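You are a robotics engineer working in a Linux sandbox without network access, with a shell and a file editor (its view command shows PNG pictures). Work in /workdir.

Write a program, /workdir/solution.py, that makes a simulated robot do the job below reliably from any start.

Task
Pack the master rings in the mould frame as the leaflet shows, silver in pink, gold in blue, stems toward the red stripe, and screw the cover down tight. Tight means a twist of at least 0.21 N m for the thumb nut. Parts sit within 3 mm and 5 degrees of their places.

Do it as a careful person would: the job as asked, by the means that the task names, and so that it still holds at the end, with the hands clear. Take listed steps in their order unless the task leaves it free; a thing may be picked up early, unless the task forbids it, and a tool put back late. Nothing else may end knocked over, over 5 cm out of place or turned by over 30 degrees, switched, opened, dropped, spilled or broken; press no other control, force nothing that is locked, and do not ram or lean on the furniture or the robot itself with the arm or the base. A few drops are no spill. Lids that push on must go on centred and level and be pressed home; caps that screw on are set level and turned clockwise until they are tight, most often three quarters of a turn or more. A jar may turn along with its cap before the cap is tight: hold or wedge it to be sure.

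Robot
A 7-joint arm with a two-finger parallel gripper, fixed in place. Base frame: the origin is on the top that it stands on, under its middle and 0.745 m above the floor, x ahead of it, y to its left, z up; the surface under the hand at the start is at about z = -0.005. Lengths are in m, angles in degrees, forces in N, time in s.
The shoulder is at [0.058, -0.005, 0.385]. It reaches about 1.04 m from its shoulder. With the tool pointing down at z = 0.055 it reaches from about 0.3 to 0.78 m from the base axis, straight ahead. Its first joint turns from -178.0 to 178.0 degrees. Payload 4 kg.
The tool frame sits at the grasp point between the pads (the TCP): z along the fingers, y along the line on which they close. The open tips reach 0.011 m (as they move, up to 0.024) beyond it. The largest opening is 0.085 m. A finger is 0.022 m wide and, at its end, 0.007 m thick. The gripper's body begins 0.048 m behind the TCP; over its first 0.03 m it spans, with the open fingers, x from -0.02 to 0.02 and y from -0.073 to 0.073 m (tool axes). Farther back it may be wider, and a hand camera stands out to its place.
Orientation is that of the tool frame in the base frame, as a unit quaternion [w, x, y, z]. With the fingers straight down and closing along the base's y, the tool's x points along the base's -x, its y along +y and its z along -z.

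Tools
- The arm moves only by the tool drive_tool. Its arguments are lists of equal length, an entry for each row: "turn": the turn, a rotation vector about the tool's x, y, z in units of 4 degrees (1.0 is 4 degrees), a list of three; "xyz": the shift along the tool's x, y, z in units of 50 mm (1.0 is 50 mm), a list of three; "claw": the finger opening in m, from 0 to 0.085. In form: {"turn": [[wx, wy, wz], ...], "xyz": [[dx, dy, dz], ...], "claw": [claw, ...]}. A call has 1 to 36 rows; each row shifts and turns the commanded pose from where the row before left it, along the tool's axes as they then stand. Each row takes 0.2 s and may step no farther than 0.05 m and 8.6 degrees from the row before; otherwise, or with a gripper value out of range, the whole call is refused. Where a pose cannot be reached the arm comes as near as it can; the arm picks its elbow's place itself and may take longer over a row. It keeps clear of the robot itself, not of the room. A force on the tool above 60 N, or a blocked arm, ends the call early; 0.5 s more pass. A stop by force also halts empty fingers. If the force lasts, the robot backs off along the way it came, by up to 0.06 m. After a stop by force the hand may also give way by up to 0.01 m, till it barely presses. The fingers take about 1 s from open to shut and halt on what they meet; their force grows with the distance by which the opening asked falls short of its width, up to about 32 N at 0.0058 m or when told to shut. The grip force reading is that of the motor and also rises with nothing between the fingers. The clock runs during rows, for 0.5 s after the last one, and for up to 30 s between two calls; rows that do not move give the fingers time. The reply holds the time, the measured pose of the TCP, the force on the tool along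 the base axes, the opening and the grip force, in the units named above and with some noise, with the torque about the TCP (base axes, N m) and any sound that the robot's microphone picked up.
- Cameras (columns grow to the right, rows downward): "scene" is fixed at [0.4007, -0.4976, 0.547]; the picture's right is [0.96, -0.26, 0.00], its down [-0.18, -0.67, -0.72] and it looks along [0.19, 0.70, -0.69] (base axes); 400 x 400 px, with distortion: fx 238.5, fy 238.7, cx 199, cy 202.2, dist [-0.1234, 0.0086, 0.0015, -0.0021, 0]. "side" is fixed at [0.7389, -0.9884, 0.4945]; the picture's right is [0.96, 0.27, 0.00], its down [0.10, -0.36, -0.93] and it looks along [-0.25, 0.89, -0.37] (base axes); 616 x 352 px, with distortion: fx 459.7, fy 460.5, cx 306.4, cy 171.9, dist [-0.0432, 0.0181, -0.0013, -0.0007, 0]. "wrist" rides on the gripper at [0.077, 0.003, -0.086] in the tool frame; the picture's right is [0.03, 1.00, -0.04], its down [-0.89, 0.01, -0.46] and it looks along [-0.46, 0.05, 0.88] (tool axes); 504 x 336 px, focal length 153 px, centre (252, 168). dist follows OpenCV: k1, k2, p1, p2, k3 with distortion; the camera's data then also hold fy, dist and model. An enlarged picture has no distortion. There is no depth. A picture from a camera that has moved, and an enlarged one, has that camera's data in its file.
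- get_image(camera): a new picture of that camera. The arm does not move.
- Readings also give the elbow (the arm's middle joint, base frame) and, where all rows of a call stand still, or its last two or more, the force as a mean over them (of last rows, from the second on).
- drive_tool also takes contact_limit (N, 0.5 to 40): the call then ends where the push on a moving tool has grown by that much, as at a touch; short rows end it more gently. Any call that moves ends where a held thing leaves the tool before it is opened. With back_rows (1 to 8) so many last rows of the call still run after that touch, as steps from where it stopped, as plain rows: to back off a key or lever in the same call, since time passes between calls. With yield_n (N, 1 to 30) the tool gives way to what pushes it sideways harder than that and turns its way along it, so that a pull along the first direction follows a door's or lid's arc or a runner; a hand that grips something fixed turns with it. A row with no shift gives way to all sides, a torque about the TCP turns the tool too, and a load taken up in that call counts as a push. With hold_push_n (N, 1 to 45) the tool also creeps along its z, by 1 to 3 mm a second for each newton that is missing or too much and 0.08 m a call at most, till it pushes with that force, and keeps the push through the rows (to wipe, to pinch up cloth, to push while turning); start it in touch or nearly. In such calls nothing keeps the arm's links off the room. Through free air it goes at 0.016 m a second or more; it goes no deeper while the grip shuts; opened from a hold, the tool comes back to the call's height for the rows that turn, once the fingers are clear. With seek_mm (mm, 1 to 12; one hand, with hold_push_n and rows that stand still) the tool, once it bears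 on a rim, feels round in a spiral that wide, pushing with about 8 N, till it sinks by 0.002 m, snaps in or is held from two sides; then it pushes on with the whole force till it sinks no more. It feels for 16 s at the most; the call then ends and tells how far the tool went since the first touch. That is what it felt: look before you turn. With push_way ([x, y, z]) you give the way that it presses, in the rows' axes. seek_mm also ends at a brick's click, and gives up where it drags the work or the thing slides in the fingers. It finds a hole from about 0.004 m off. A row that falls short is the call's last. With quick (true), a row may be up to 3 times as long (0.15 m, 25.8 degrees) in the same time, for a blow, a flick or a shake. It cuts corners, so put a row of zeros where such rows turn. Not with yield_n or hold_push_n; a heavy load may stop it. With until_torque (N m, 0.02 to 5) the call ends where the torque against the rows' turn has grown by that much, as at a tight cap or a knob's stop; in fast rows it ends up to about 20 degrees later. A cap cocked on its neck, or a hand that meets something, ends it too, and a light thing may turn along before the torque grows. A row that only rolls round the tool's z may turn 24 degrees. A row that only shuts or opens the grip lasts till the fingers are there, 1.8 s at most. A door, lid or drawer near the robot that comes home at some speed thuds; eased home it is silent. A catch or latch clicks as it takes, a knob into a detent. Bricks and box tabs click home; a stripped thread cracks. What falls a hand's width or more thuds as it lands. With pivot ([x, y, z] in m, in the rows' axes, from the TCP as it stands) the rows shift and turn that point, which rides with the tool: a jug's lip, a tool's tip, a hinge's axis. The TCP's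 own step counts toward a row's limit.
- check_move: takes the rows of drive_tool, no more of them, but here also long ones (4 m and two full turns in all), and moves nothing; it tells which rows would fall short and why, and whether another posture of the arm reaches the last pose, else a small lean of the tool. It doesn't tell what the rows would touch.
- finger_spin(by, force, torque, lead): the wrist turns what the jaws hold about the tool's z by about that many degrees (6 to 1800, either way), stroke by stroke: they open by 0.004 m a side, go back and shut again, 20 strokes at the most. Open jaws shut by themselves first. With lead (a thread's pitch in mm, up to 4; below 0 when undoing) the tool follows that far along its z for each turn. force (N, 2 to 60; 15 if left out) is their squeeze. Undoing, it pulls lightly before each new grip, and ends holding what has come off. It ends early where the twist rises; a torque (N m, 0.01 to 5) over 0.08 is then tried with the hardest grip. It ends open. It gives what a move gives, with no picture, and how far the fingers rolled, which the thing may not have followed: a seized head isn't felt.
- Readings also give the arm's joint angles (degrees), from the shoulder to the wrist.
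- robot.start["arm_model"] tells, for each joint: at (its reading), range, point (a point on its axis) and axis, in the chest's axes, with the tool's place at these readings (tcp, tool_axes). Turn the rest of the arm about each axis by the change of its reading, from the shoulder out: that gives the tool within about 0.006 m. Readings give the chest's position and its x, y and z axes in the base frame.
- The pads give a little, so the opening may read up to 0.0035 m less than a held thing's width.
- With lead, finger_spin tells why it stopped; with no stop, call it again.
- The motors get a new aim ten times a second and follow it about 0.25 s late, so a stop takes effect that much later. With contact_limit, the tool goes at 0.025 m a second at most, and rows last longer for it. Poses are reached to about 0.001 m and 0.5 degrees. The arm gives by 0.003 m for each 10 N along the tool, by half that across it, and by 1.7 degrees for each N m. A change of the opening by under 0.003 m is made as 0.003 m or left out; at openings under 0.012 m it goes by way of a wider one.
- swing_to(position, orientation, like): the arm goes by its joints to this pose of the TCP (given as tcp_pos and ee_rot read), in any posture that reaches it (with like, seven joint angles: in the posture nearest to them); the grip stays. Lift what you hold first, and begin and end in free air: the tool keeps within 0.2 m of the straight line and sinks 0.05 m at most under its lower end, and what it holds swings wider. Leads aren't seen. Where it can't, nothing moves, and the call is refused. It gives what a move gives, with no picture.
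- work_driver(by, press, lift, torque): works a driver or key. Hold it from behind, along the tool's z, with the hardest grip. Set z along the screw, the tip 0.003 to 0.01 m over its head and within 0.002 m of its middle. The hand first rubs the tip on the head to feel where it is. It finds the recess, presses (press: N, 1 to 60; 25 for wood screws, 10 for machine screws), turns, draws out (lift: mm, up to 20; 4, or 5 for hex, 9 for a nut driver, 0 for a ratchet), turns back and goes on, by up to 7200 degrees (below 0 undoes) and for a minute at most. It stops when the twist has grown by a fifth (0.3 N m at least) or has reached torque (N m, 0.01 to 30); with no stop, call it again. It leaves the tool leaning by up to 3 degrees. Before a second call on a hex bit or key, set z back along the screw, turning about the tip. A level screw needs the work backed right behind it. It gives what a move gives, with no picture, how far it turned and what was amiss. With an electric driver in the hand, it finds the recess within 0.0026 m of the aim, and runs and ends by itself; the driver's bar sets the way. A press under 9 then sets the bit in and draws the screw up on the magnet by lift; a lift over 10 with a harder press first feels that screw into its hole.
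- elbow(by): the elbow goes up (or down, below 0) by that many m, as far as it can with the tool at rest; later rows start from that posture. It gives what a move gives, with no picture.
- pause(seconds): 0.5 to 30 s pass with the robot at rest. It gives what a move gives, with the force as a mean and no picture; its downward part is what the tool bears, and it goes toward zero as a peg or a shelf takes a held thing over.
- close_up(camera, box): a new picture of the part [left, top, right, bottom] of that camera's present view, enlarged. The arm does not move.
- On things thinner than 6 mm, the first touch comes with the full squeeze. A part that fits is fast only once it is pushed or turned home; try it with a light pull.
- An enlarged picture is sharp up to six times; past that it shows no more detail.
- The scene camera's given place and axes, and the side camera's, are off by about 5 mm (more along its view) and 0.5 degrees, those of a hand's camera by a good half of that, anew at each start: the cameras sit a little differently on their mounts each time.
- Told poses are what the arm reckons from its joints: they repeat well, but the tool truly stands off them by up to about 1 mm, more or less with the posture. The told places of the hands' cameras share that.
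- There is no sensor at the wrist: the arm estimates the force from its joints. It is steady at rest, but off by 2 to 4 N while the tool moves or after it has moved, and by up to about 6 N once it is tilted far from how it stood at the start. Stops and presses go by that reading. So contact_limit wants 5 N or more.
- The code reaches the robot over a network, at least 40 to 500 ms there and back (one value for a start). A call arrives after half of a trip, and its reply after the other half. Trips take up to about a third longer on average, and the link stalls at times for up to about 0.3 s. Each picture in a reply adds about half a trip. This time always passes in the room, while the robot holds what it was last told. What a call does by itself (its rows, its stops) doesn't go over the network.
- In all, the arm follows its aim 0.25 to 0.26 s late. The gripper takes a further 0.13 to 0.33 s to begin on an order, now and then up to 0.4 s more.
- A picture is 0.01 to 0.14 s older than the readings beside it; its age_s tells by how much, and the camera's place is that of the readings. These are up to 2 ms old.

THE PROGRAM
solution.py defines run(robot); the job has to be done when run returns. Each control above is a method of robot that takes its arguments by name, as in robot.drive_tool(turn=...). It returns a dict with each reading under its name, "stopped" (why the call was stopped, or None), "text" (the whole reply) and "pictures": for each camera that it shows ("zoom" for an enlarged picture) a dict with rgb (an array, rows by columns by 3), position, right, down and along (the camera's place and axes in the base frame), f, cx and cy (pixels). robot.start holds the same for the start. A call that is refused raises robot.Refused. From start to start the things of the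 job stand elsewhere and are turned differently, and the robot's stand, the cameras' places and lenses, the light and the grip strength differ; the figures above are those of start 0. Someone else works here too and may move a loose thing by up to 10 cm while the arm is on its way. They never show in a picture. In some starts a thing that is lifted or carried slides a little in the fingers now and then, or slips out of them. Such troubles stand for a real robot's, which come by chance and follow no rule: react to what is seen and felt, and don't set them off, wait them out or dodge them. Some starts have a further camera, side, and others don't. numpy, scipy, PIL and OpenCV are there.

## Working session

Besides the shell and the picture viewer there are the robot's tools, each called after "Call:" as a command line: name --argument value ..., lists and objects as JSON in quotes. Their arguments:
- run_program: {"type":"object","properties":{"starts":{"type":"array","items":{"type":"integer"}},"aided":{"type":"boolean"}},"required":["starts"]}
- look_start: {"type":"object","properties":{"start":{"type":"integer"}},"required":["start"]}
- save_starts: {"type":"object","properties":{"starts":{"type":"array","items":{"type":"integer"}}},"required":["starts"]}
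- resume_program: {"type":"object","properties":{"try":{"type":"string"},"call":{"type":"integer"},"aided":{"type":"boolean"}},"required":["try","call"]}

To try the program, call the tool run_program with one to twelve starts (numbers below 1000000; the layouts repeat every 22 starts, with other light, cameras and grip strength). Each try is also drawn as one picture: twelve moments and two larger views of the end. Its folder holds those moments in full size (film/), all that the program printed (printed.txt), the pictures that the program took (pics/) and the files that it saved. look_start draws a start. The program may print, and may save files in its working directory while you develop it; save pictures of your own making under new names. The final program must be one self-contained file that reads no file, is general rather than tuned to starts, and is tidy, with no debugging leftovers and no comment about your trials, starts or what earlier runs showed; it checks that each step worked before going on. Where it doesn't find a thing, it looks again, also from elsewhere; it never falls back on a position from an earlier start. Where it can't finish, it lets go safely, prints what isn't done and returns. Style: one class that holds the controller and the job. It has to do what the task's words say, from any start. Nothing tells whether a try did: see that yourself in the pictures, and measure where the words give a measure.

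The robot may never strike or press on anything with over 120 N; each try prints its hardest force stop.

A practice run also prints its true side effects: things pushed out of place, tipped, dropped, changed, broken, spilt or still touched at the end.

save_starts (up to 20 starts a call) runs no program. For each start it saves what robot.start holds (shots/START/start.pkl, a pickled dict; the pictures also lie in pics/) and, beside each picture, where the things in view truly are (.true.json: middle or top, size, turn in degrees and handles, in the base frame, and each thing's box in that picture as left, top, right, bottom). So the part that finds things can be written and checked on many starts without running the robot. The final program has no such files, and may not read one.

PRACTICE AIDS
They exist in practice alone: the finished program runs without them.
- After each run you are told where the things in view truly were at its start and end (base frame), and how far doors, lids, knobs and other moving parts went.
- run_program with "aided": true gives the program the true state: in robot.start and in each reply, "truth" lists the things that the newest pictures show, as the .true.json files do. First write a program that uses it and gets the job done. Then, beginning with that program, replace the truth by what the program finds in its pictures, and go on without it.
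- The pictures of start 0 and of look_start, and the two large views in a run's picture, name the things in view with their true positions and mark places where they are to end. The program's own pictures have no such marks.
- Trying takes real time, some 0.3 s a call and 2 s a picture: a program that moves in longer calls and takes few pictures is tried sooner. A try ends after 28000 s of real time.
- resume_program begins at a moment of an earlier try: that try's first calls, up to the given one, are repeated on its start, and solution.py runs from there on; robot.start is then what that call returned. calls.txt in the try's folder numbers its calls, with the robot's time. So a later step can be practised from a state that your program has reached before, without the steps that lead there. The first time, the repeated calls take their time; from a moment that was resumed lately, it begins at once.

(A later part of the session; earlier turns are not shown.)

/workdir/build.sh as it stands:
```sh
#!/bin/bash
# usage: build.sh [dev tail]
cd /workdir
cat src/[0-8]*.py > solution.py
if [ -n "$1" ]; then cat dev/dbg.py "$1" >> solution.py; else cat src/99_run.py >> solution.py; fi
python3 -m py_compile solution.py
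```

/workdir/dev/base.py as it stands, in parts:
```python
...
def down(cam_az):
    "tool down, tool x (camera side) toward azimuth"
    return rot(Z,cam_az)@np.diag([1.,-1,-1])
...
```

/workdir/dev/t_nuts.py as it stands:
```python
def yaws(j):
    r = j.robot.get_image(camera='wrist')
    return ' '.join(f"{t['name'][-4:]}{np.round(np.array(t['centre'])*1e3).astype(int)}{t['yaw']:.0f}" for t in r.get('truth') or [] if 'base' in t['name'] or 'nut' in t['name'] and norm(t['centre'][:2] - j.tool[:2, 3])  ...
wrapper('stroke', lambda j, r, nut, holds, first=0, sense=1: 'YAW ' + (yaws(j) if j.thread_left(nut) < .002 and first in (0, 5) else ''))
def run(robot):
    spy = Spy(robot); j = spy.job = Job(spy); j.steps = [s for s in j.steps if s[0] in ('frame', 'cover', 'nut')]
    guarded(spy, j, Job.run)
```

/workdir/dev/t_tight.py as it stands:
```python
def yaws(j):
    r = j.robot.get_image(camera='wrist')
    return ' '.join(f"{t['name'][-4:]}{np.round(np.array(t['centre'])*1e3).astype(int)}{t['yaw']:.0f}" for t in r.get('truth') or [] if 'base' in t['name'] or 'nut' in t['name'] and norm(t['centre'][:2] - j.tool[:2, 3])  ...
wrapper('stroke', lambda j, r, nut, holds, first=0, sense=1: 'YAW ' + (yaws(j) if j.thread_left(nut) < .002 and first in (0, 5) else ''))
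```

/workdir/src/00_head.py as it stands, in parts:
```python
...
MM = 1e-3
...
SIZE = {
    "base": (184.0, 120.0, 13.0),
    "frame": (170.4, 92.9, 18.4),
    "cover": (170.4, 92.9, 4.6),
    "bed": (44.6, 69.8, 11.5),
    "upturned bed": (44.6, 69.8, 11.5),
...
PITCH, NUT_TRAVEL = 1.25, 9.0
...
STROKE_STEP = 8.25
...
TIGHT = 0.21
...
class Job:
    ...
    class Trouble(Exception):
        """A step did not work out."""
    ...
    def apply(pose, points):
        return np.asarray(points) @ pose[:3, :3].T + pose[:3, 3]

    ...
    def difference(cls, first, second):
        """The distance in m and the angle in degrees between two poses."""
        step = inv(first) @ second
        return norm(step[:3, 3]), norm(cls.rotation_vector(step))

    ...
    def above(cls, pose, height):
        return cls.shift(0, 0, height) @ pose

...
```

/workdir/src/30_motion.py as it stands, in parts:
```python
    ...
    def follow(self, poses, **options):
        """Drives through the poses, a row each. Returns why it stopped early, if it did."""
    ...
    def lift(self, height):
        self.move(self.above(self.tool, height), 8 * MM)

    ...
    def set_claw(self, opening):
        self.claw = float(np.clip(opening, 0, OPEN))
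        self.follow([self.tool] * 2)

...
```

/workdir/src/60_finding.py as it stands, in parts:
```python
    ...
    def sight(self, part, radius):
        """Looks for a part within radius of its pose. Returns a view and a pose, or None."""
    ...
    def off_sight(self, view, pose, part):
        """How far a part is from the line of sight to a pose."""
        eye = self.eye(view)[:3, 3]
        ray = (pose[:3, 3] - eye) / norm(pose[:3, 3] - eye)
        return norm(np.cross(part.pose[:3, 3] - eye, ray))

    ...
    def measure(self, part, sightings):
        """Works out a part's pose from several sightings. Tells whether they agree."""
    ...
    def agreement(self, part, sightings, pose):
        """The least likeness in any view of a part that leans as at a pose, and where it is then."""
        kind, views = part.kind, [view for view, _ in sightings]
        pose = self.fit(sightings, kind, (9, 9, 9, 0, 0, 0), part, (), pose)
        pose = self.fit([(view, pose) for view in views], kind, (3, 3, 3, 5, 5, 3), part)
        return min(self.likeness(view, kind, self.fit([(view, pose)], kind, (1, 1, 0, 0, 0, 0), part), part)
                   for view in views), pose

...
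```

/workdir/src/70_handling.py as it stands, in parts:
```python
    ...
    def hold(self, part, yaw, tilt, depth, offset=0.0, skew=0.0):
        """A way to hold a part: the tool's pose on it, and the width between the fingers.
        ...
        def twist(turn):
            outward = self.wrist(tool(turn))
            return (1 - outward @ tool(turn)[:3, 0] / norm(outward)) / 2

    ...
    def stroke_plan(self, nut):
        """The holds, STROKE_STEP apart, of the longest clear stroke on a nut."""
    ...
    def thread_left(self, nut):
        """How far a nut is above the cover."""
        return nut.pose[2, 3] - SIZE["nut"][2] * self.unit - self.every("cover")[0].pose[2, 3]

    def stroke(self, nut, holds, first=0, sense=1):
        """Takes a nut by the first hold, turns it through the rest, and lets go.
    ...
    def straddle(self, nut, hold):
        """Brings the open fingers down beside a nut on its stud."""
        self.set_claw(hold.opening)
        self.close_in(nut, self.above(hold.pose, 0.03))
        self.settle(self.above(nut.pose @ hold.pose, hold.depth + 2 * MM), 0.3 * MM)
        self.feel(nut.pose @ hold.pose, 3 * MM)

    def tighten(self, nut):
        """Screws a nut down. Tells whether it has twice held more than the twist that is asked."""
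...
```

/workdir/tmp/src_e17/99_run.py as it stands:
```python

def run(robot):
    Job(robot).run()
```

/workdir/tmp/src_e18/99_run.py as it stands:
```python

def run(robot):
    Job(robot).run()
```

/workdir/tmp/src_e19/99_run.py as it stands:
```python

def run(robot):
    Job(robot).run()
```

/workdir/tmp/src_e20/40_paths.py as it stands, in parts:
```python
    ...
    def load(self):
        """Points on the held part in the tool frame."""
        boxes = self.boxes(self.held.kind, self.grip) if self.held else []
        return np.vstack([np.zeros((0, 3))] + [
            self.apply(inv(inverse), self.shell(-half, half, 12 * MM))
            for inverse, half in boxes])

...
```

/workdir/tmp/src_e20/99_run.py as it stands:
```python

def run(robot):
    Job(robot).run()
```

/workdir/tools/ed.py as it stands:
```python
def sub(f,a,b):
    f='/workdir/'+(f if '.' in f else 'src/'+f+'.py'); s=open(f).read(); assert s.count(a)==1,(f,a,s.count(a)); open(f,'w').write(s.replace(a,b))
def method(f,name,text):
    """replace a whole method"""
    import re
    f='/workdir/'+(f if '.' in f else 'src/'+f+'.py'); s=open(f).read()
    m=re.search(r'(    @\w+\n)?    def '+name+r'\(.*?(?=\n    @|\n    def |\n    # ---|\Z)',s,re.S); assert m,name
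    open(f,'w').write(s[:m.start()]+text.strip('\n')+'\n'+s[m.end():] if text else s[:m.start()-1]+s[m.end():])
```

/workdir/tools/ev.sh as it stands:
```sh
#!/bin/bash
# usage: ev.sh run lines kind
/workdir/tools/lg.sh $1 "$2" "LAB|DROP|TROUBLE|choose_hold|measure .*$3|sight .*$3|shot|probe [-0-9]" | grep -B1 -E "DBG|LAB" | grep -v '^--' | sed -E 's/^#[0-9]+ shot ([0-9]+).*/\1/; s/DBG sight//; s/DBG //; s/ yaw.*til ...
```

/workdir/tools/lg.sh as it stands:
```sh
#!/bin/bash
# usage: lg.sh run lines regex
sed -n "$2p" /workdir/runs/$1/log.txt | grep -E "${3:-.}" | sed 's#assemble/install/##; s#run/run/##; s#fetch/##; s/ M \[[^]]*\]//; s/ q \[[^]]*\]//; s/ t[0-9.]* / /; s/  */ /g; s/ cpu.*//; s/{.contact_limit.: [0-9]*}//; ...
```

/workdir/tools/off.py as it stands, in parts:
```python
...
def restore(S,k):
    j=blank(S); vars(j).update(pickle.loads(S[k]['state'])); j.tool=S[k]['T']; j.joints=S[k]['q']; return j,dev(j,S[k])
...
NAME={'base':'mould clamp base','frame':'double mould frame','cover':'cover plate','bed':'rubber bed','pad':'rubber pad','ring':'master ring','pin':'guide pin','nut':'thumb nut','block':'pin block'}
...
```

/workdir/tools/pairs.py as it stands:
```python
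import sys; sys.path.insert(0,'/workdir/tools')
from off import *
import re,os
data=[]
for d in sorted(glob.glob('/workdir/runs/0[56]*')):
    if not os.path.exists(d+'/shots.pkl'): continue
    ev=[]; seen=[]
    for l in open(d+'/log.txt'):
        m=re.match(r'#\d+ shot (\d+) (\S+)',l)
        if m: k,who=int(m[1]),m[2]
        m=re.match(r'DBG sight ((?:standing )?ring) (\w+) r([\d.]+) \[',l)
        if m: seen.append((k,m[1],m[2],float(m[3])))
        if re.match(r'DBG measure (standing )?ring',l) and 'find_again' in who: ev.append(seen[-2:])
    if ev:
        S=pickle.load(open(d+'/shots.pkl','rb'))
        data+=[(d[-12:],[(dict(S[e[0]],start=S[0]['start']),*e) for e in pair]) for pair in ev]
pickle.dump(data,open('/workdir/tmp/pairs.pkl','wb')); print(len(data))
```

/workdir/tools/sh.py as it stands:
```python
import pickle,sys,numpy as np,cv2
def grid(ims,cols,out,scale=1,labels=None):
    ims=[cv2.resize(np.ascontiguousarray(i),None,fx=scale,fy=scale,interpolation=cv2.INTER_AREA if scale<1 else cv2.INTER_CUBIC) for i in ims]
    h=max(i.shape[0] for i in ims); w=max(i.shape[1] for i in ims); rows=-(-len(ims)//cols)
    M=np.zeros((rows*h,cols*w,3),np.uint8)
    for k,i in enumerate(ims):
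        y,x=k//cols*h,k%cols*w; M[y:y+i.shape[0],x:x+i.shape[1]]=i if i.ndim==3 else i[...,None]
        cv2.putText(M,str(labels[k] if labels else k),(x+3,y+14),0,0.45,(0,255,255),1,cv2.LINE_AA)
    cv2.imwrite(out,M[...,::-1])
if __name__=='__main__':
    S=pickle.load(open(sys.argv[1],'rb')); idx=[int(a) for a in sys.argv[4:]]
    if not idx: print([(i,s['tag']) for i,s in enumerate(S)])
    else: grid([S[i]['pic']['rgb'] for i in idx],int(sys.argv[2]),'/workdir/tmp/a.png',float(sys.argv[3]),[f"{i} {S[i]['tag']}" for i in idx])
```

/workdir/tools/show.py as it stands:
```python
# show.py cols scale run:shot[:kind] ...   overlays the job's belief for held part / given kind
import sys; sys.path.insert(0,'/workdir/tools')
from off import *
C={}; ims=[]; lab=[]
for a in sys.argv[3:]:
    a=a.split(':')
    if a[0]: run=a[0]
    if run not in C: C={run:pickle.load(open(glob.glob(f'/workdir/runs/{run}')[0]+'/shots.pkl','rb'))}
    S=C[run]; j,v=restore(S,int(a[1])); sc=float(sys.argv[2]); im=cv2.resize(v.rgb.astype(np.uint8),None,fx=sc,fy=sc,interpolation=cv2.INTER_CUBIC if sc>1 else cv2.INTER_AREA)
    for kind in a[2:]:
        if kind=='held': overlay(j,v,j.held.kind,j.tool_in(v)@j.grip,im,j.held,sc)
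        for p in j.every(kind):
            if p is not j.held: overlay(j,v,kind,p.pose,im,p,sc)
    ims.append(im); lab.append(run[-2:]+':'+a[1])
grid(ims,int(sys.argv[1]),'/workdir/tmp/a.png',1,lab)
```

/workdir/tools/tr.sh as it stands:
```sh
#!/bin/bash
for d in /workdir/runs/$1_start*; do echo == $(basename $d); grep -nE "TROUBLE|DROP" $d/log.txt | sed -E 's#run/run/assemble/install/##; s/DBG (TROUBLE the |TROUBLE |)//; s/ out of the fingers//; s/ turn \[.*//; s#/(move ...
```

```bash
cd /workdir && cat > tmp/e.py <<'E'
import sys; sys.path.insert(0,'/workdir/tools')
from ed import *
method('70_handling','stroke','''    def stroke(self, nut, holds, first=0, stop=None, sense=1):
        """Turns a nut through a range of holds. Returns whether it resisted, and its twist.

        The reading drifts while the arm moves, so the twist is how far it falls on letting go.
        """
        def nearest():
            return np.argmin([self.difference(self.tool, pose)[1] for pose in level])

        level = [nut.pose @ hold.pose for hold in holds]
        lead = sense * PITCH * self.unit * STROKE_STEP / 360
        sinks = np.minimum(lead * (np.arange(len(holds)) - first), max(0, self.thread_left(nut)))
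        start, *poses = [self.above(pose, -sink) for pose, sink in zip(level, sinks)][first:stop]
        self.follow(level[nearest():first:-2] + [start] * 2, quick=True)
        self.set_claw(0)
        resisted = self.follow([self.tool @ inv(start) @ pose for pose in poses],
                               until_torque=1.7 * TIGHT if sense > 0 and stop is None else 1.0)
        if abs(self.gap - holds[0].width) > 4 * MM:
            raise self.Trouble("the fingers have come off the nut")
        loaded = self.reply["moment"][2]
        self.set_claw(holds[0].width + 8 * MM)
        nut.pose = self.above(nut.pose, -sinks[nearest()])
        return bool(resisted), loaded - self.reply["moment"][2]
''')
method('70_handling','tighten','''    def tighten(self, nut):
        """Screws a nut down. Tells whether it has twice held more than the twist that is asked."""
        holds, tight = self.stroke_plan(nut), False
        self.straddle(nut, holds[0])
        for _ in range(8 + int(3000 / STROKE_STEP / (len(holds) - 1))):
            if self.stroke(nut, holds)[0] or self.thread_left(nut) < 0.1 * MM:
                twists = [self.stroke(nut, holds, first, first + 2)[1] for first in range(6)]
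                tight = sorted(twists)[-2] > 1.15 * TIGHT
            if tight:
                break
        self.lift(0.035)
        return tight
''')
E
python tmp/e.py; sed -i 's/^wrapper("stroke",.*/wrapper("stroke", lambda j, r, nut, holds, first=0, stop=None, sense=1: f"{len(holds[first:stop])} {r[0]} twist {r[1]:.2f} left {j.thread_left(nut)*1e3:.2f}")/' dev/dbg.py; sed -i 's/first=0, sense=1/first=0, stop=None, sense=1/' dev/t_tight.py dev/t_nuts.py; cat dev/t_drop.py; cat dev/t_stand.py; cp -r src tmp/src_e21
```

```text
class Clumsy(Spy):
    CHANCE = dict(pin=.5, frame=.3, bed=.3, ring=.6, pad=.45, cover=.6, nut=.55)
    def __init__(s, robot):
        Spy.__init__(s, robot); s.busy = False; s.left = None; s.drops = {}; s.was = None
        s.rng = np.random.default_rng(int(abs(np.sum(robot.start['joint angles'])) * 100) + int(robot.start['pictures']['wrist']['rgb'].sum()) % 1000)
    def __getattr__(s, name):
        plain = Spy.__getattr__(s, name)
        def call(**kw):
            j = s.job; names = [f.name for f in traceback.extract_stack()]
            if s.busy: return plain(**kw)
            if j.held is not s.was:
                s.was = j.held; s.left = None
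                if j.held is not None and s.rng.random() < s.CHANCE[j.held.kind] * .3 ** s.drops.get(id(j.held), 0):
                    s.left = int(s.rng.integers(1, 16))
            if s.left is not None:
                s.left -= 1
                if s.left < 0 and name in ('drive_tool', 'swing_to') and 'release' not in names:
                    s.left = None; s.busy = True; part = j.held; s.drops[id(part)] = s.drops.get(id(part), 0) + 1
                    height = j.tool[2, 3] - j.table
                    amount = np.clip((height - (.12 if part.kind in ('frame', 'cover') else .07)) * 400, 0, 20)
                    turn = np.r_[s.rng.uniform(-1, 1, 2) * amount / 16, 0].tolist()
                    log(f'DBG DROP {part.kind} height {height*1e3:.0f} turn {np.multiply(turn, 16)}')
                    s.drive_tool(turn=[turn] * 4, xyz=[[0, 0, 0]] * 4, claw=[j.claw] * 4)
                    wide = min(.085, j.width + .008)
                    s.drive_tool(turn=[[0, 0, 0]] * 2, xyz=[[0, 0, 0]] * 2, claw=[wide] * 2)
                    r = s.drive_tool(turn=[[-t for t in turn]] * 4, xyz=[[0, 0, 0]] * 4, claw=[wide] * 4)
                    s.busy = False
                    return r
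            return plain(**kw)
        return call
def run(robot):
    spy = Clumsy(robot); j = spy.job = Job(spy)
    guarded(spy, j, Job.run)
class Again(Exception): pass
def body(j):
    j.unreached = []
    ring = next(r for r in j.every('ring') if r.colour == 'silver')
    seat = j.shift(*np.multiply((-WINDOW_X, RECESS_Y, 11.5), j.unit))
    spots = list(SPOTS); aside = Job.set_aside
    def stand(s):
        if not spots or abs(s.grip[1, 2]) < 0.9: return aside(s)
        x, y, z, yaw = spots.pop(0); log('LAB stand', x, y, z, yaw)
        pose = s.base.pose @ s.shift(x * MM, y * MM, (z + 11) * MM) @ s.turn(Z, yaw) @ s.turn(Y, 90)
        tool = pose @ inv(s.grip)
        if s.effort(tool, s.gap + .007, s.scenery(), .04) > 12: print('skip', x, y); return stand(s)
        s.travel(s.above(tool, 0.05)); s.feel(s.above(tool, -0.002), 3 * MM); s.release()
        ring.pose, ring.fallen = s.shift(*np.random.default_rng(x + 200).normal(0, .02, 2), .05) @ s.base.pose @ s.shift(x * MM, y * MM, 0), True
        s.face(ring); truth(s, 'ring')
        raise s.Trouble('stood')
    Job.set_aside = stand
    first, at_seat = [1], Job.at_seat
    def once(s, *a):
        if first: first.clear(); raise s.Trouble('>')
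        return at_seat(s, *a)
    Job.at_seat = once
    j.install(ring, seat); print('seated')
```

```bash
cd /workdir && ./build.sh dev/t_drop.py
```

```text
(no output)
```

Call:
run_program --starts '[94,105,106,107,110]' --aided true

```text
start 94: the program ran to its end; ended at 3747 s after 2218 calls; force stops 0; side effects: mould nut1 is still touched; picture: runs/069_start94/film.png
truly, at the start (base frame, m): mould clamp base middle [0.39, -0.104, 0.024], turned -152.0 degrees; double mould frame middle [0.293, 0.023, 0.006], turned -140.0 degrees; cover plate middle [0.537, -0.342, 0.01], turned -118.0 degrees; guide pin middle [0.504, 0.047, 0.02], turned 137.0 degrees; rubber bed middle [0.47, 0.434, 0.003], turned -102.0 degrees; master ring middle [0.59, -0.183, 0.019], turned 153.0 degrees; rubber pad middle [0.297, 0.218, 0.013], turned -50.0 degrees; guide pin middle [0.477, 0.073, 0.02], turned 47.0 degrees; rubber bed middle [0.3, 0.402, 0.003], turned -163.0 degrees; master ring middle [0.647, -0.213, 0.019], turned 153.0 degrees; rubber pad middle [0.777, -0.126, 0.013], turned -21.0 degrees; thumb nut middle [0.837, -0.216, 0.004], turned -86.0 degrees; thumb nut middle [0.774, -0.071, 0.004], turned 70.0 degrees; ring rest middle [0.612, -0.211, 0.009], turned 153.0 degrees; pin block middle [0.461, 0.089, 0.005], turned 136.0 degrees; leaflet middle [0.639, 0.171, 0.133], turned -49.0 degrees
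truly, at the end (base frame, m): mould clamp base middle [0.39, -0.104, 0.024], turned -152.0 degrees; double mould frame middle [0.391, -0.104, 0.019], turned -152.0 degrees; cover plate middle [0.391, -0.104, 0.041], turned -152.0 degrees; guide pin middle [0.374, -0.073, 0.022], turned 28.0 degrees; master ring middle [0.418, -0.088, 0.018], turned -152.0 degrees; rubber pad middle [0.418, -0.089, 0.025], turned 28.0 degrees; guide pin middle [0.407, -0.135, 0.022], turned -122.0 degrees; rubber bed middle [0.364, -0.118, 0.016], turned -152.0 degrees; master ring middle [0.363, -0.116, 0.018], turned -152.0 degrees; rubber pad middle [0.364, -0.118, 0.025], turned 28.0 degrees; thumb nut middle [0.837, -0.216, 0.004], turned -86.0 degrees; thumb nut middle [0.113, 0.151, 0.107], turned 99.0 degrees; ring rest middle [0.613, -0.211, 0.009], turned 153.0 degrees; wooden block middle [0.777, -0.126, 0.004], turned -20.0 degrees; pin block middle [0.461, 0.088, 0.005], turned 135.0 degrees; leaflet middle [0.639, 0.171, 0.133], turned -49.0 degrees
Not done: the nut slipped out of the fingers; not in place: nut, nut.
real 3612 cpu 1530 MB 686

start 105: the program ran to its end; ended at 2249 s after 1507 calls; force stops 0; side effects: none; picture: runs/069_start105/film.png
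truly, at the start (base frame, m): mould clamp base middle [0.497, 0.109, 0.021], turned -176.0 degrees; double mould frame middle [0.322, 0.311, 0.003], turned 24.0 degrees; cover plate middle [0.779, 0.083, 0.007], turned -125.0 degrees; guide pin middle [0.628, 0.329, 0.017], turned 39.0 degrees; rubber bed middle [0.142, 0.496, 0.0], turned -43.0 degrees; master ring middle [0.48, 0.386, 0.018], turned -36.0 degrees; rubber pad middle [0.145, 0.34, 0.008], turned -37.0 degrees; guide pin middle [0.665, 0.314, 0.017], turned 101.0 degrees; rubber bed middle [-0.014, 0.49, 0.0], turned -24.0 degrees; master ring middle [0.531, 0.352, 0.018], turned -32.0 degrees; rubber pad middle [0.886, 0.301, 0.008], turned 12.0 degrees; thumb nut middle [0.755, 0.419, 0.001], turned 53.0 degrees; thumb nut middle [0.65, 0.108, 0.001], turned -101.0 degrees; leaflet middle [0.516, 0.551, 0.122], turned -1.0 degrees; ring rest middle [0.513, 0.38, 0.006], turned -32.0 degrees; wooden block middle [0.145, 0.34, -0.001], turned -37.0 degrees
truly, at the end (base frame, m): mould clamp base middle [0.497, 0.109, 0.021], turned -176.0 degrees; double mould frame middle [0.496, 0.109, 0.017], turned 4.0 degrees; cover plate middle [0.779, 0.083, 0.007], turned -125.0 degrees; guide pin middle [0.493, 0.146, 0.02], turned 64.0 degrees; rubber bed middle [0.528, 0.112, 0.013], turned -176.0 degrees; master ring middle [0.48, 0.386, 0.018], turned -36.0 degrees; rubber pad middle [0.145, 0.34, 0.008], turned -37.0 degrees; guide pin middle [0.499, 0.071, 0.019], turned 94.0 degrees; rubber bed middle [0.399, 0.126, 0.028], turned 94.0 degrees; master ring middle [0.531, 0.352, 0.018], turned -32.0 degrees; rubber pad middle [0.886, 0.301, 0.008], turned 12.0 degrees; thumb nut middle [0.755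, 0.419, 0.001], turned 53.0 degrees; thumb nut middle [0.65, 0.108, 0.001], turned -101.0 degrees; ring rest middle [0.513, 0.38, 0.006], turned -32.0 degrees; leaflet middle [0.516, 0.551, 0.122], turned -1.0 degrees; pin block middle [0.688, 0.304, 0.002], turned -23.0 degrees
Not done: the upturned bed is not where it was; not in place: blue bed, silver ring, gold ring, pink pad, blue pad, cover, nut, nut.
real 1681 cpu 491 MB 643

start 106: the program ran to its end; ended at 3255 s after 1683 calls; force stops 0; side effects: none; picture: runs/069_start106/film.png
truly, at the start (base frame, m): mould clamp base middle [0.339, -0.202, 0.021], turned -15.0 degrees; double mould frame middle [0.24, 0.015, 0.004], turned -63.0 degrees; cover plate middle [0.393, -0.43, 0.007], turned -74.0 degrees; guide pin middle [0.612, -0.134, 0.017], turned 62.0 degrees; rubber bed middle [0.439, 0.002, 0.0], turned -39.0 degrees; master ring middle [0.668, -0.258, 0.018], turned 118.0 degrees; rubber pad middle [0.381, 0.149, 0.011], turned -19.0 degrees; guide pin middle [0.575, -0.124, 0.017], turned -113.0 degrees; rubber bed middle [0.312, 0.244, 0.0], turned -103.0 degrees; master ring middle [0.693, -0.314, 0.018], turned 114.0 degrees; rubber pad middle [0.595, -0.356, 0.011], turned -75.0 degrees; thumb nut middle [0.681, -0.478, 0.002], turned -23.0 degrees; thumb nut middle [0.725, -0.239, 0.002], turned -55.0 degrees; wooden block middle [0.595, -0.356, 0.001], turned -75.0 degrees; ring rest middle [0.667, -0.292, 0.007], turned 114.0 degrees; pin block middle [0.552, -0.118, 0.002], turned 165.0 degrees
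truly, at the end (base frame, m): mould clamp base middle [0.338, -0.202, 0.021], turned -15.0 degrees; double mould frame middle [0.339, -0.201, 0.017], turned 165.0 degrees; cover plate middle [0.338, -0.201, 0.039], turned -15.0 degrees; guide pin middle [0.348, -0.167, 0.019], turned 165.0 degrees; rubber bed middle [0.309, -0.193, 0.014], turned -16.0 degrees; master ring middle [0.308, -0.196, 0.016], turned -15.0 degrees; rubber pad middle [0.309, -0.193, 0.022], turned -15.0 degrees; guide pin middle [0.329, -0.236, 0.019], turned -15.0 degrees; rubber bed middle [0.369, -0.21, 0.014], turned -15.0 degrees; master ring middle [0.369, -0.212, 0.016], turned -15.0 degrees; rubber pad middle [0.368, -0.209, 0.022], turned -15.0 degrees; thumb nut middle [0.267, -0.183, 0.038], turned -63.0 degrees; thumb nut middle [0.409, -0.221, 0.038], turned -88.0 degrees; pin block middle [0.552, -0.118, 0.002], turned 165.0 degrees; wooden block middle [0.598, -0.366, 0.001], turned -61.0 degrees; ring rest middle [0.67, -0.292, 0.007], turned 114.0 degrees
The mould is packed, and both nuts are tight.
real 2664 cpu 592 MB 519

start 107: the program ran to its end; ended at 1054 s after 631 calls; force stops 0; side effects: none; picture: runs/069_start107/film.png
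truly, at the start (base frame, m): mould clamp base middle [0.46, 0.192, 0.022], turned -137.0 degrees; double mould frame middle [0.231, 0.175, 0.004], turned 27.0 degrees; cover plate middle [0.696, 0.257, 0.008], turned 19.0 degrees; guide pin middle [0.551, 0.466, 0.019], turned -169.0 degrees; rubber bed middle [0.108, 0.62, 0.001], turned -118.0 degrees; master ring middle [0.374, 0.42, 0.018], turned -8.0 degrees; rubber pad middle [0.11, 0.444, 0.011], turned -27.0 degrees; guide pin middle [0.59, 0.461, 0.019], turned 144.0 degrees; rubber bed middle [0.269, 0.319, 0.001], turned -19.0 degrees; master ring middle [0.435, 0.411, 0.018], turned -5.0 degrees; rubber pad middle [0.832, 0.449, 0.011], turned -17.0 degrees; thumb nut middle [0.503, 0.394, 0.002], turned 39.0 degrees; thumb nut middle [0.746, 0.486, 0.002], turned -77.0 degrees; leaflet middle [0.416, 0.614, 0.134], turned 4.0 degrees; ring rest middle [0.406, 0.43, 0.007], turned -8.0 degrees; wooden block middle [0.11, 0.444, 0.001], turned -27.0 degrees
truly, at the end (base frame, m): mould clamp base middle [0.46, 0.192, 0.022], turned -137.0 degrees; double mould frame middle [0.231, 0.175, 0.004], turned 27.0 degrees; cover plate middle [0.696, 0.257, 0.008], turned 19.0 degrees; guide pin middle [0.523, 0.439, -0.001], turned -123.0 degrees; rubber bed middle [0.108, 0.62, 0.001], turned -118.0 degrees; master ring middle [0.374, 0.42, 0.018], turned -8.0 degrees; rubber pad middle [0.11, 0.444, 0.011], turned -27.0 degrees; guide pin middle [0.593, 0.462, 0.019], turned 145.0 degrees; rubber bed middle [0.269, 0.319, 0.001], turned -19.0 degrees; master ring middle [0.435, 0.411, 0.018], turned -5.0 degrees; rubber pad middle [0.832, 0.449, 0.011], turned -17.0 degrees; thumb nut middle [0.552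, 0.368, 0.002], turned 40.0 degrees; thumb nut middle [0.746, 0.486, 0.002], turned -77.0 degrees; pin block middle [0.617, 0.459, 0.003], turned -6.0 degrees; ring rest middle [0.406, 0.43, 0.007], turned -8.0 degrees; leaflet middle [0.416, 0.614, 0.134], turned 4.0 degrees
Not done: the lying pin cannot be reached; not in place: pin, pin, frame, pink bed, blue bed, silver ring, gold ring, pink pad, blue pad, cover, nut, nut.
real 795 cpu 203 MB 519

start 110: the program ran to its end; ended at 4095 s after 2124 calls; force stops 0; side effects: none; picture: runs/069_start110/film.png
truly, at the start (base frame, m): mould clamp base middle [0.333, -0.129, 0.021], turned 57.0 degrees; double mould frame middle [0.199, 0.033, 0.004], turned -42.0 degrees; cover plate middle [0.525, -0.29, 0.007], turned 144.0 degrees; guide pin middle [0.578, -0.128, 0.017], turned 161.0 degrees; rubber bed middle [0.401, 0.32, 0.0], turned 49.0 degrees; master ring middle [0.486, 0.031, 0.019], turned -97.0 degrees; rubber pad middle [0.367, 0.132, 0.01], turned -42.0 degrees; guide pin middle [0.591, -0.163, 0.017], turned 65.0 degrees; rubber bed middle [0.262, 0.193, 0.0], turned -40.0 degrees; master ring middle [0.486, 0.091, 0.019], turned -91.0 degrees; rubber pad middle [0.862, -0.219, 0.01], turned -15.0 degrees; thumb nut middle [0.531, -0.06, 0.002], turned 24.0 degrees; thumb nut middle [0.715, -0.237, 0.002], turned 33.0 degrees; leaflet middle [0.648, 0.156, 0.13], turned -44.0 degrees; ring rest middle [0.5, 0.06, 0.008], turned -91.0 degrees; wooden block middle [0.367, 0.132, 0.001], turned -42.0 degrees
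truly, at the end (base frame, m): mould clamp base middle [0.332, -0.129, 0.021], turned 57.0 degrees; double mould frame middle [0.332, -0.13, 0.017], turned -123.0 degrees; cover plate middle [0.333, -0.131, 0.038], turned -123.0 degrees; guide pin middle [0.303, -0.111, 0.019], turned 147.0 degrees; rubber bed middle [0.316, -0.154, 0.013], turned 57.0 degrees; master ring middle [0.317, -0.155, 0.016], turned 57.0 degrees; rubber pad middle [0.316, -0.154, 0.022], turned -123.0 degrees; guide pin middle [0.362, -0.149, 0.019], turned 27.0 degrees; rubber bed middle [0.349, -0.104, 0.013], turned 57.0 degrees; master ring middle [0.35, -0.105, 0.016], turned -124.0 degrees; rubber pad middle [0.349, -0.104, 0.022], turned -123.0 degrees; thumb nut middle [0.372, -0.068, 0.037], turned 78.0 degrees; thumb nut middle [0.293, -0.19, 0.037], turned -117.0 degrees; pin block middle [0.6, -0.184, 0.002], turned -70.0 degrees
The mould is packed, and both nuts are tight.
real 3321 cpu 455 MB 519
```

```bash
cd /workdir; tools/tr.sh 069 | cut -c1-150 | grep -v "slipped place\|^$"
```

```text
== 069_start105
606:DROP bed height 177
907:bed slipped set_aside/travel/try_travel/swing
1232:DROP bed height 138
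1372:upturned bed is not where it was pick/close_in
== 069_start106
350:DROP pin height 142
645:DROP frame height 103
717:DROP bed height 238
882:DROP bed height 173
1316:DROP cover height 142
1604:DROP nut height 129
== 069_start107
338:DROP pin height 91
411:DROP pin height 103
458:fingers do not get round the lying pin pick +506 +554 +608 +655
681:lying pin cannot be reached choose_hold +714 +747 +780 +813
== 069_start110
403:DROP pin height 64
534:DROP bed height 186
915:ring is not where it was pick/close_in
989:DROP ring height 61
1349:pad slipped pick/lift
1556:DROP pad height 34
1560:pad slipped set_aside/settle
1697:DROP cover height 102
1768:cover has moved pick/close_in
1826:cover does not sit in its place confirm
1871:fingers do not get round the cover pick +1919 +1990
2304:DROP nut height 137
== 069_start94
344:DROP pin height 87
458:DROP pin height 227
604:DROP pin height 88
711:DROP frame height 61
1214:DROP ring height 102
1548:DROP pad height 72
1613:DROP pad height 169
1913:DROP nut height 96
2050:nut slipped set_aside/settle
2102:nut slipped set_aside/travel/try_travel/swing
2222:DROP nut height 155
2226:nut slipped set_aside/travel/try_travel/swing
```

```bash
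cd /workdir && tools/ev.sh 069_start107 411,460 pin | cut -c1-140; tools/lg.sh 069_start107 455,457 '#'; echo;  tools/ev.sh 069_start105 1232,1480 bed | cut -c1-140 | head -30; echo; tools/ev.sh 069_start94 1913,2400 nut | cut -c1-140 | grep -v "^[0-9]* .*nut None" | head -30
```

```text
DROP pin height 103 turn [ 5.16 12.61 0. ]
TROUBLE the pin slipped out of the fingers place/close_in/face/try_travel/swing/note
108 lying pin None r0.050 [523. 439.2 3.2] 57.3 [1.]
109 lying pin None r0.020 [523. 439.2 3.2] 57.4 [1.]
measure lying pin [523. 439.2 3.2] 57.4 True TRUE [-0.2 -0.1 -0.5] tilt 90/0
choose_hold lying pin tilt -30 direct True side (90, -10)
110 lying pin None r0.015 [523.9 439.1 3.2] 56.7 [1.]
111 lying pin None r0.015 [525.1 439.3 3.2] 58.0 [0.89]
measure lying pin [525.1 439.3 3.2] 58.0 True TRUE [-1.3 1.6 -0.5] tilt 90/0
TROUBLE the fingers do not get round the lying pin pick
#373 pick/set_claw 2 [536.8 430.2 51.5] F [-0.9, 1.6, -0.1] gap 19.2 0.0 
#374 pick/settle 4 [538.8 432.8 36.9] F [-1.3, 1.6, 8.5] gap 19.2 0.1 
#375 pick/feel 5  [539. 432.9 37. ] F [-0.7, 1.4, 1.8] gap 19.2 0.0 row 4 touch

DROP bed height 138 turn [19.21 16.52 0. ]
TROUBLE the bed slipped out of the fingers place/close_in/face/try_travel/swing/note
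   none: 282 283 284
285 upturned bed blue r0.050 [414.6 125. 5.5] 92.4 [0.62]
286 upturned bed blue r0.020 [416.3 126.1 -2.1] 93.6 [0.87]
measure upturned bed [416.1 125.1 5.6] 94.8 False TRUE [ 6.5 8.1 30.3] tilt 62/17
   none: 287
288 bed blue r0.050 [397.9 126.4 30.2] 97.5 [0.95 1. 1. ]
289 bed blue r0.020 [396.9 126.5 28.5] 96.9 [0.95 1. 0.97]
measure bed [397.9 126.4 30.4] 97.5 False TRUE [0.1 0.2 1.1] tilt 62/63
   none: 290 291 292 293 294 295 296 297 298 299 300
301 upturned bed blue r0.140 [415.5 128.6 5.3] 98.6 [0.75]
302 upturned bed blue r0.020 [416.5 129.1 4.2] 98.2 [0.73]
measure upturned bed [416.6 128.4 2.9] 98.5 True TRUE [ 6. 11.5 32. ] tilt 62/14
choose_hold upturned bed tilt -40 direct False side (90, -15)
303 upturned bed blue r0.015 [420.9 126.6 1.6] 93.7 [0.82]
   none: 304 305
306 upturned bed blue r0.015 [407. 130.6 9.8] 96.8 [0.83]
   none: 307
TROUBLE the upturned bed is not where it was pick/close_in
   none: 310 311
312 upturned bed blue r0.050 [416.7 128.2 5.6] 94.7 [0.69]
313 upturned bed blue r0.020 [418.1 126.7 5.5] 93.9 [0.71]
measure upturned bed [415.9 128.2 -1.2] 93.9 False TRUE [-1.1 17.1 35.1] tilt 65/0
   none: 314 315 316 317 318 319 320 321
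322 upturned bed blue r0.050 [415.4 127.5 2.4] 94.4 [0.75]
323 upturned bed blue r0.020 [416. 126.7 2.4] 94.0 [0.81]
measure upturned bed [415.6 127.2 0.4] 94.1 True TRUE [ 0.5 15. 34.4] tilt 65/4
   none: 324 325
326 upturned bed blue r0.140 [416.4 127. 5.6] 95.6 [0.88]

DROP nut height 96 turn [-7.5 -7.6 0. ]
TROUBLE the nut slipped out of the fingers place/close_in/inspect/face/try_travel/follow/note
   none: 304 305 306 307 308 309 310 311 312 313 314 315 316 317
measure tumbled nut [265.3 -63.6 9.4] 151.5 False TRUE [-0.4 -0. 1.5] tilt 180/9
measure upturned nut [266.3 -63.1 7.2] 75.0 True TRUE [-0. 0.3 1.5] tilt 180/0
choose_hold upturned nut tilt -40 direct False side (0, 0)
measure upturned nut [265.9 -63.3 6.4] 75.0 True TRUE [ 0.3 -0. 2.2] tilt 180/0
TROUBLE the nut slipped out of the fingers set_aside/settle/follow/note
measure tumbled nut [321.8 311.4 10.8] 170.2 True TRUE [ 0.5 -0.5 0.3] tilt 90/90
choose_hold tumbled nut tilt 0 direct False side (0, 0)
measure tumbled nut [321.8 311.1 10.7] 169.9 True TRUE [ 0.6 -0.4 0.7] tilt 90/90
TROUBLE the nut slipped out of the fingers set_aside/travel/try_travel/swing/note
   none: 332 333 334 335 336 337 338 339 340 341 342 343 344 345
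measure tumbled nut [178.6 271.4 -2.8] 8.5 True TRUE [-0.5 -0.6 0.2] tilt 180/179
measure upturned nut [178.6 271.6 6. ] 0.0 True TRUE [-0.6 0.4 2.7] tilt 180/0
choose_hold upturned nut tilt 55 direct False side (120, 0)
measure upturned nut [178. 271.8 6. ] 0.0 True TRUE [0. 0.2 2.6] tilt 180/0
DROP nut height 155 turn [-10.87 3.93 0. ]
TROUBLE the nut slipped out of the fingers set_aside/travel/try_travel/swing/note
   none: 354 355 356 357 358 359 360 361 362 363 364 365
measure nut [113.4 150.7 113.6] -45.0 True TRUE [-0.5 -0.1 0.4] tilt 0/0
   none: 368 369 370 371
   none: 373 374 375 376
   none: 378 379 380 381
```

```bash
cd /workdir; python tools/show.py 3 0.66 069_start107:108 :111 069_start105:285 :288 069_start94:366 :368; tools/ev.sh 069_start107 460,700 pin | grep choose_hold; tools/lg.sh 069_start110 1697,2070 'TROUBLE|choose|measure cover|pick/feel' | cut -c1-130
```

```text
choose_hold lying pin tilt -30 direct True side (90, -10)
choose_hold lying pin tilt 35 direct True side (90, 10)
choose_hold lying pin tilt -30 direct True side (90, -10)
choose_hold lying pin tilt 35 direct True side (90, 10)
TROUBLE the lying pin cannot be reached choose_hold
DBG TROUBLE the cover slipped out of the fingers place/settle/follow/note
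DBG measure cover [ 325.4 -115.1 -8.1] -123.2 False TRUE [ 7. 9.6 39. ] yaw 0.2 tilt 0/4
DBG measure cover [ 329. -120.7 14.7] -122.7 True TRUE [ 5.3 7. 15.2] yaw -0.3 tilt 0/0
DBG choose_hold cover yaw 105 tilt 0 direct True side (105, 0)
DBG measure cover [ 332.2 -129.3 29.6] -122.6 False TRUE [-0.1 -0.3 0.3] yaw -0.4 tilt 0/0
DBG measure cover [ 331.9 -129.6 29.5] -122.7 True TRUE [-0.5 -0.2 0.4] yaw -0.3 tilt 0/1
DBG TROUBLE the cover has moved pick/close_in
DBG measure cover [ 330.4 -128.7 17.1] -122.7 True TRUE [-0.6 -5.1 12.2] yaw -0.3 tilt 0/18
DBG measure cover [ 323.8 -120. 13.4] -122.8 False TRUE [ 3.1 11.7 16.4] yaw -0.2 tilt 0/0
DBG TROUBLE the cover does not sit in its place confirm
DBG measure cover [ 333.9 -138.1 -2.4] -122.7 True TRUE [-6.4 5. 32.5] yaw -0.3 tilt 0/16
DBG choose_hold cover yaw 105 tilt -10 direct True side (105, 0)
DBG measure cover [ 333.7 -137.5 -3.3] -122.8 True TRUE [-4.9 7.8 32.6] yaw -0.2 tilt 0/17
#1434 pick/feel 8  [ 332. -132.1 32.2] F [2.6, 2.8, 6.4] gap 83.2 1.8 row 8 touch
DBG TROUBLE the fingers do not get round the cover pick
DBG measure cover [ 333.3 -137.5 -2.9] -122.8 True TRUE [-6. 6.3 32.5] yaw -0.2 tilt 0/15
DBG choose_hold cover yaw 90 tilt -10 direct True side (90, 0)
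DBG measure cover [ 333.3 -137.7 -2.4] -123.0 True TRUE [-6. 6.7 31.9] yaw -0.0 tilt 0/15
#1468 pick/feel 9  [ 328.6 -134.8 53.9] F [1.4, -1.2, 1.0] gap 40.0 0.8 row 2 touch
DBG TROUBLE the fingers do not get round the cover pick
DBG measure cover [ 336.1 -133.4 31.2] -123.9 False TRUE [-0.4 -4.3 -1.6] yaw 0.9 tilt 0/3
DBG measure cover [ 332.5 -137.4 16.3] -122.8 True TRUE [-5.7 -3. 13.5] yaw -0.2 tilt 0/0
DBG choose_hold cover yaw 0 tilt -40 direct True side (0, 0)
DBG measure cover [ 327.4 -137.9 29.3] -123.0 False TRUE [-8.8 1.1 0.5] yaw -0.0 tilt 0/1
DBG measure cover [ 332.6 -134.7 18.7] -123.0 True TRUE [-3.3 -1.7 11.2] yaw -0.0 tilt 0/0
#1518 pick/feel 7  [ 328.3 -142.1 54.9] F [0.5, -0.3, 0.6] gap 34.1 0.0 row 7 touch
DBG TROUBLE the fingers do not get round the cover pick
DBG measure cover [ 320. -123.7 16.4] -122.5 False TRUE [-0.6 18. 11. ] yaw -0.5 tilt 0/9
DBG measure cover [ 332.7 -131.6 13.7] -123.0 False TRUE [-0.7 -0.1 16.2] yaw 0.0 tilt 0/0
DBG measure cover [ 332.6 -131. 29.9] -122.9 True TRUE [-0.3 0.4 -0. ] yaw -0.1 tilt 0/0
DBG measure cover [ 332.6 -130.8 29.5] -122.9 True TRUE [-0.1 0.4 0.4] yaw -0.1 tilt 0/0
DBG choose_hold nut yaw 0 tilt 0 direct True side (0, 0)
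```

View /workdir/tmp/a.png

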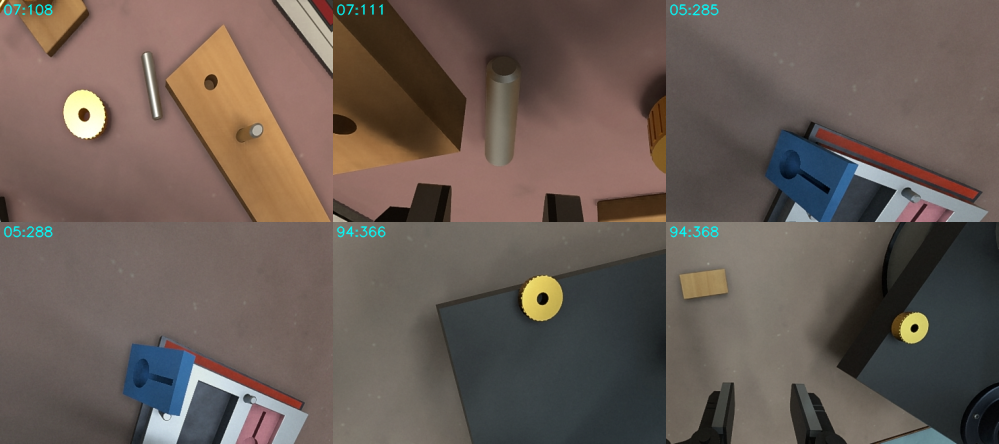

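```bash
cd /workdir && tools/lg.sh 069_start94 2036,2050 '#' | cut -c1-110 | tail -13; tools/lg.sh 069_start94 2093,2102 '#' | cut -c1-110; sed -e 's/((?:standing )?ring)/(frame|cover|bed|upturned bed|pad)/; s/(standing )?ring/(frame|cover|bed|upturned bed|pad)/; s/pairs.pkl/pairsb.pkl/; s/0\[56\]\*/0[456]*/' tools/pairs.py > tools/pairsb.py; export OMP_NUM_THREADS=1; python tools/pairsb.py; cat > tools/pairsb2.py <<'E'
import sys; sys.path.insert(0,'/workdir/tools')
from off import *
out={}
for run,pair in pickle.load(open('/workdir/tmp/pairsb.pkl','rb')):
    ss=[]
    for s,k,kind,colour,r in pair:
        j,v=restore([s],0); ps=[q for q in j.parts if str(q.colour)==colour and q.kind==kind]
        if not ps or not ps[0].fallen: break
        part=ps[0]; j.look=lambda *a:v; ss.append(j.sight(part,r))
    if len(ss)<2 or not all(ss): continue
    ok=j.measure(part,ss); ok=all(j.off_sight(*x,part)<1.8*MM for x in ss); c=j.apply(part.pose,np.multiply((0,0,8.4 if kind=='cover' else -SIZE[kind][2]/2),j.unit))
    true=min([norm(t['centre']-c) for t in s['truth'] if t['name']==NAME[kind.split()[-1]]],default=1)<.005
    a,p=j.agreement(part,ss,part.pose)
    out.setdefault((kind,bool(true),bool(ok)),[]).append(round(a*100))
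for k in sorted(out): print(k,*sorted(out[k]))
E
python tools/pairsb2.py
```

```text
#1567 pick/feel 4  [268.2 -55.5 24.1] F [0.3, -0.4, -0.6] gap 39.6 0.0 
#1568 pick/set_claw 2 [268.2 -55.5 24.2] F [0.5, -0.1, -0.5] gap 28.3 36.9 
#1569 pick/lift 5 [267.8 -55. 58.6] F [0.8, -0.5, -1.9] gap 28.3 37.4 
#1570 set_aside/travel/try_travel 4 [268.4 -55.3 140.6] F [0.5, -1.5, -2.7] gap 28.3 36.8 
#1571 set_aside/travel/try_travel/swing 0 [288.6 52.5 59.5] F [-0.6, 0.5, -2.2] gap 28.3 37.0 
#1572 set_aside/travel/try_travel/swing 0 [303.7 178.2 58. ] F [-0.3, -1.0, 0.8] gap 28.3 36.7 
#1573 set_aside/travel/try_travel/swing 0 [320.8 279.4 136.3] F [-1.1, -2.2, -2.5] gap 28.3 36.7 
#1574 set_aside/travel/try_travel/swing/rest 0 {'seconds': 0.5} [321.1 279.5 136.2] F [-0.2, -3.2, -2.7] gap 2
#1575 set_aside/travel/try_travel 4 [321.2 279.4 59.5] F [1.0, -1.9, -0.6] gap 28.3 36.8 
#1576 set_aside/settle 4 [321.1 278.6 33.9] F [0.5, -0.3, -1.4] gap 28.3 36.6 
#1577 set_aside/settle 4 [321.5 279.3 35. ] F [-0.9, -0.7, -1.8] gap 28.3 37.0 
#1578 set_aside/settle 4 [320.8 279. 34.6] F [-1.7, -1.4, 1.1] gap 28.3 37.4 
#1579 set_aside/settle 4 [321.2 279.1 35. ] F [-0.6, -0.4, -1.4] gap 0.0 12.1 row 4: the held thing left the t
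#1611 pick/set_claw 2 [320.7 303.5 64. ] F [0.5, 0.0, -1.6] gap 26.0 0.2 
#1612 pick/settle 4 [320.5 304.5 43.6] F [0.1, 0.6, 0.0] gap 26.0 0.0 
#1613 pick/feel 5  [320.7 304.1 29.2] F [0.9, -0.5, -0.4] gap 26.0 0.0 
#1614 pick/set_claw 2 [320.7 304.2 29.5] F [1.0, -0.4, -0.1] gap 14.0 37.0 
#1615 pick/lift 5 [321. 304.4 64.9] F [-1.2, 1.1, -0.1] gap 14.0 36.4 
#1616 set_aside/travel/try_travel 7 [321.4 304.1 224.3] F [0.3, 0.7, -1.9] gap 14.0 36.5 
#1617 set_aside/travel/try_travel/swing 0 [279.7 296.8 210.4] F [1.3, 1.0, 0.3] gap 0.0 29.9 the held thing le
166
('bed', False, False) 17
('bed', True, True) 72 73 76 81 86 88 89 90 90 91 92 93 94 95 95 96 96 96 96 96 96 97 99 99 99 99 100 100 100 100 100 100 100 100 100 100 100 100 100 100 100 100 100 100 100 100 100 100 100 100 100 100
('cover', False, False) 0 74 89 100
('cover', False, True) 93 93 95 96 97
('cover', True, False) 20 100
('cover', True, True) 90 91 92 95 100 100
('frame', True, True) 79 87 97 99 99 100 100 100 100
('pad', False, True) 81
('pad', True, False) 93 96 99 99
('pad', True, True) 80 86 89 93 93 94 95 96 97 97 97 97 99 99 99 99 99 100 100 100
('upturned bed', False, False) 41 56
('upturned bed', False, True) 61 69 69
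('upturned bed', True, False) 100
('upturned bed', True, True) 89 95 100 100 100 100 100 100 100 100 100 100 100 100 100 100 100 100 100 100 100 100 100 100 100 100 100 100 100 100 100 100 100 100 100 100 100 100 100 100 100 100 100 100 100 100 100 100 100 100
```

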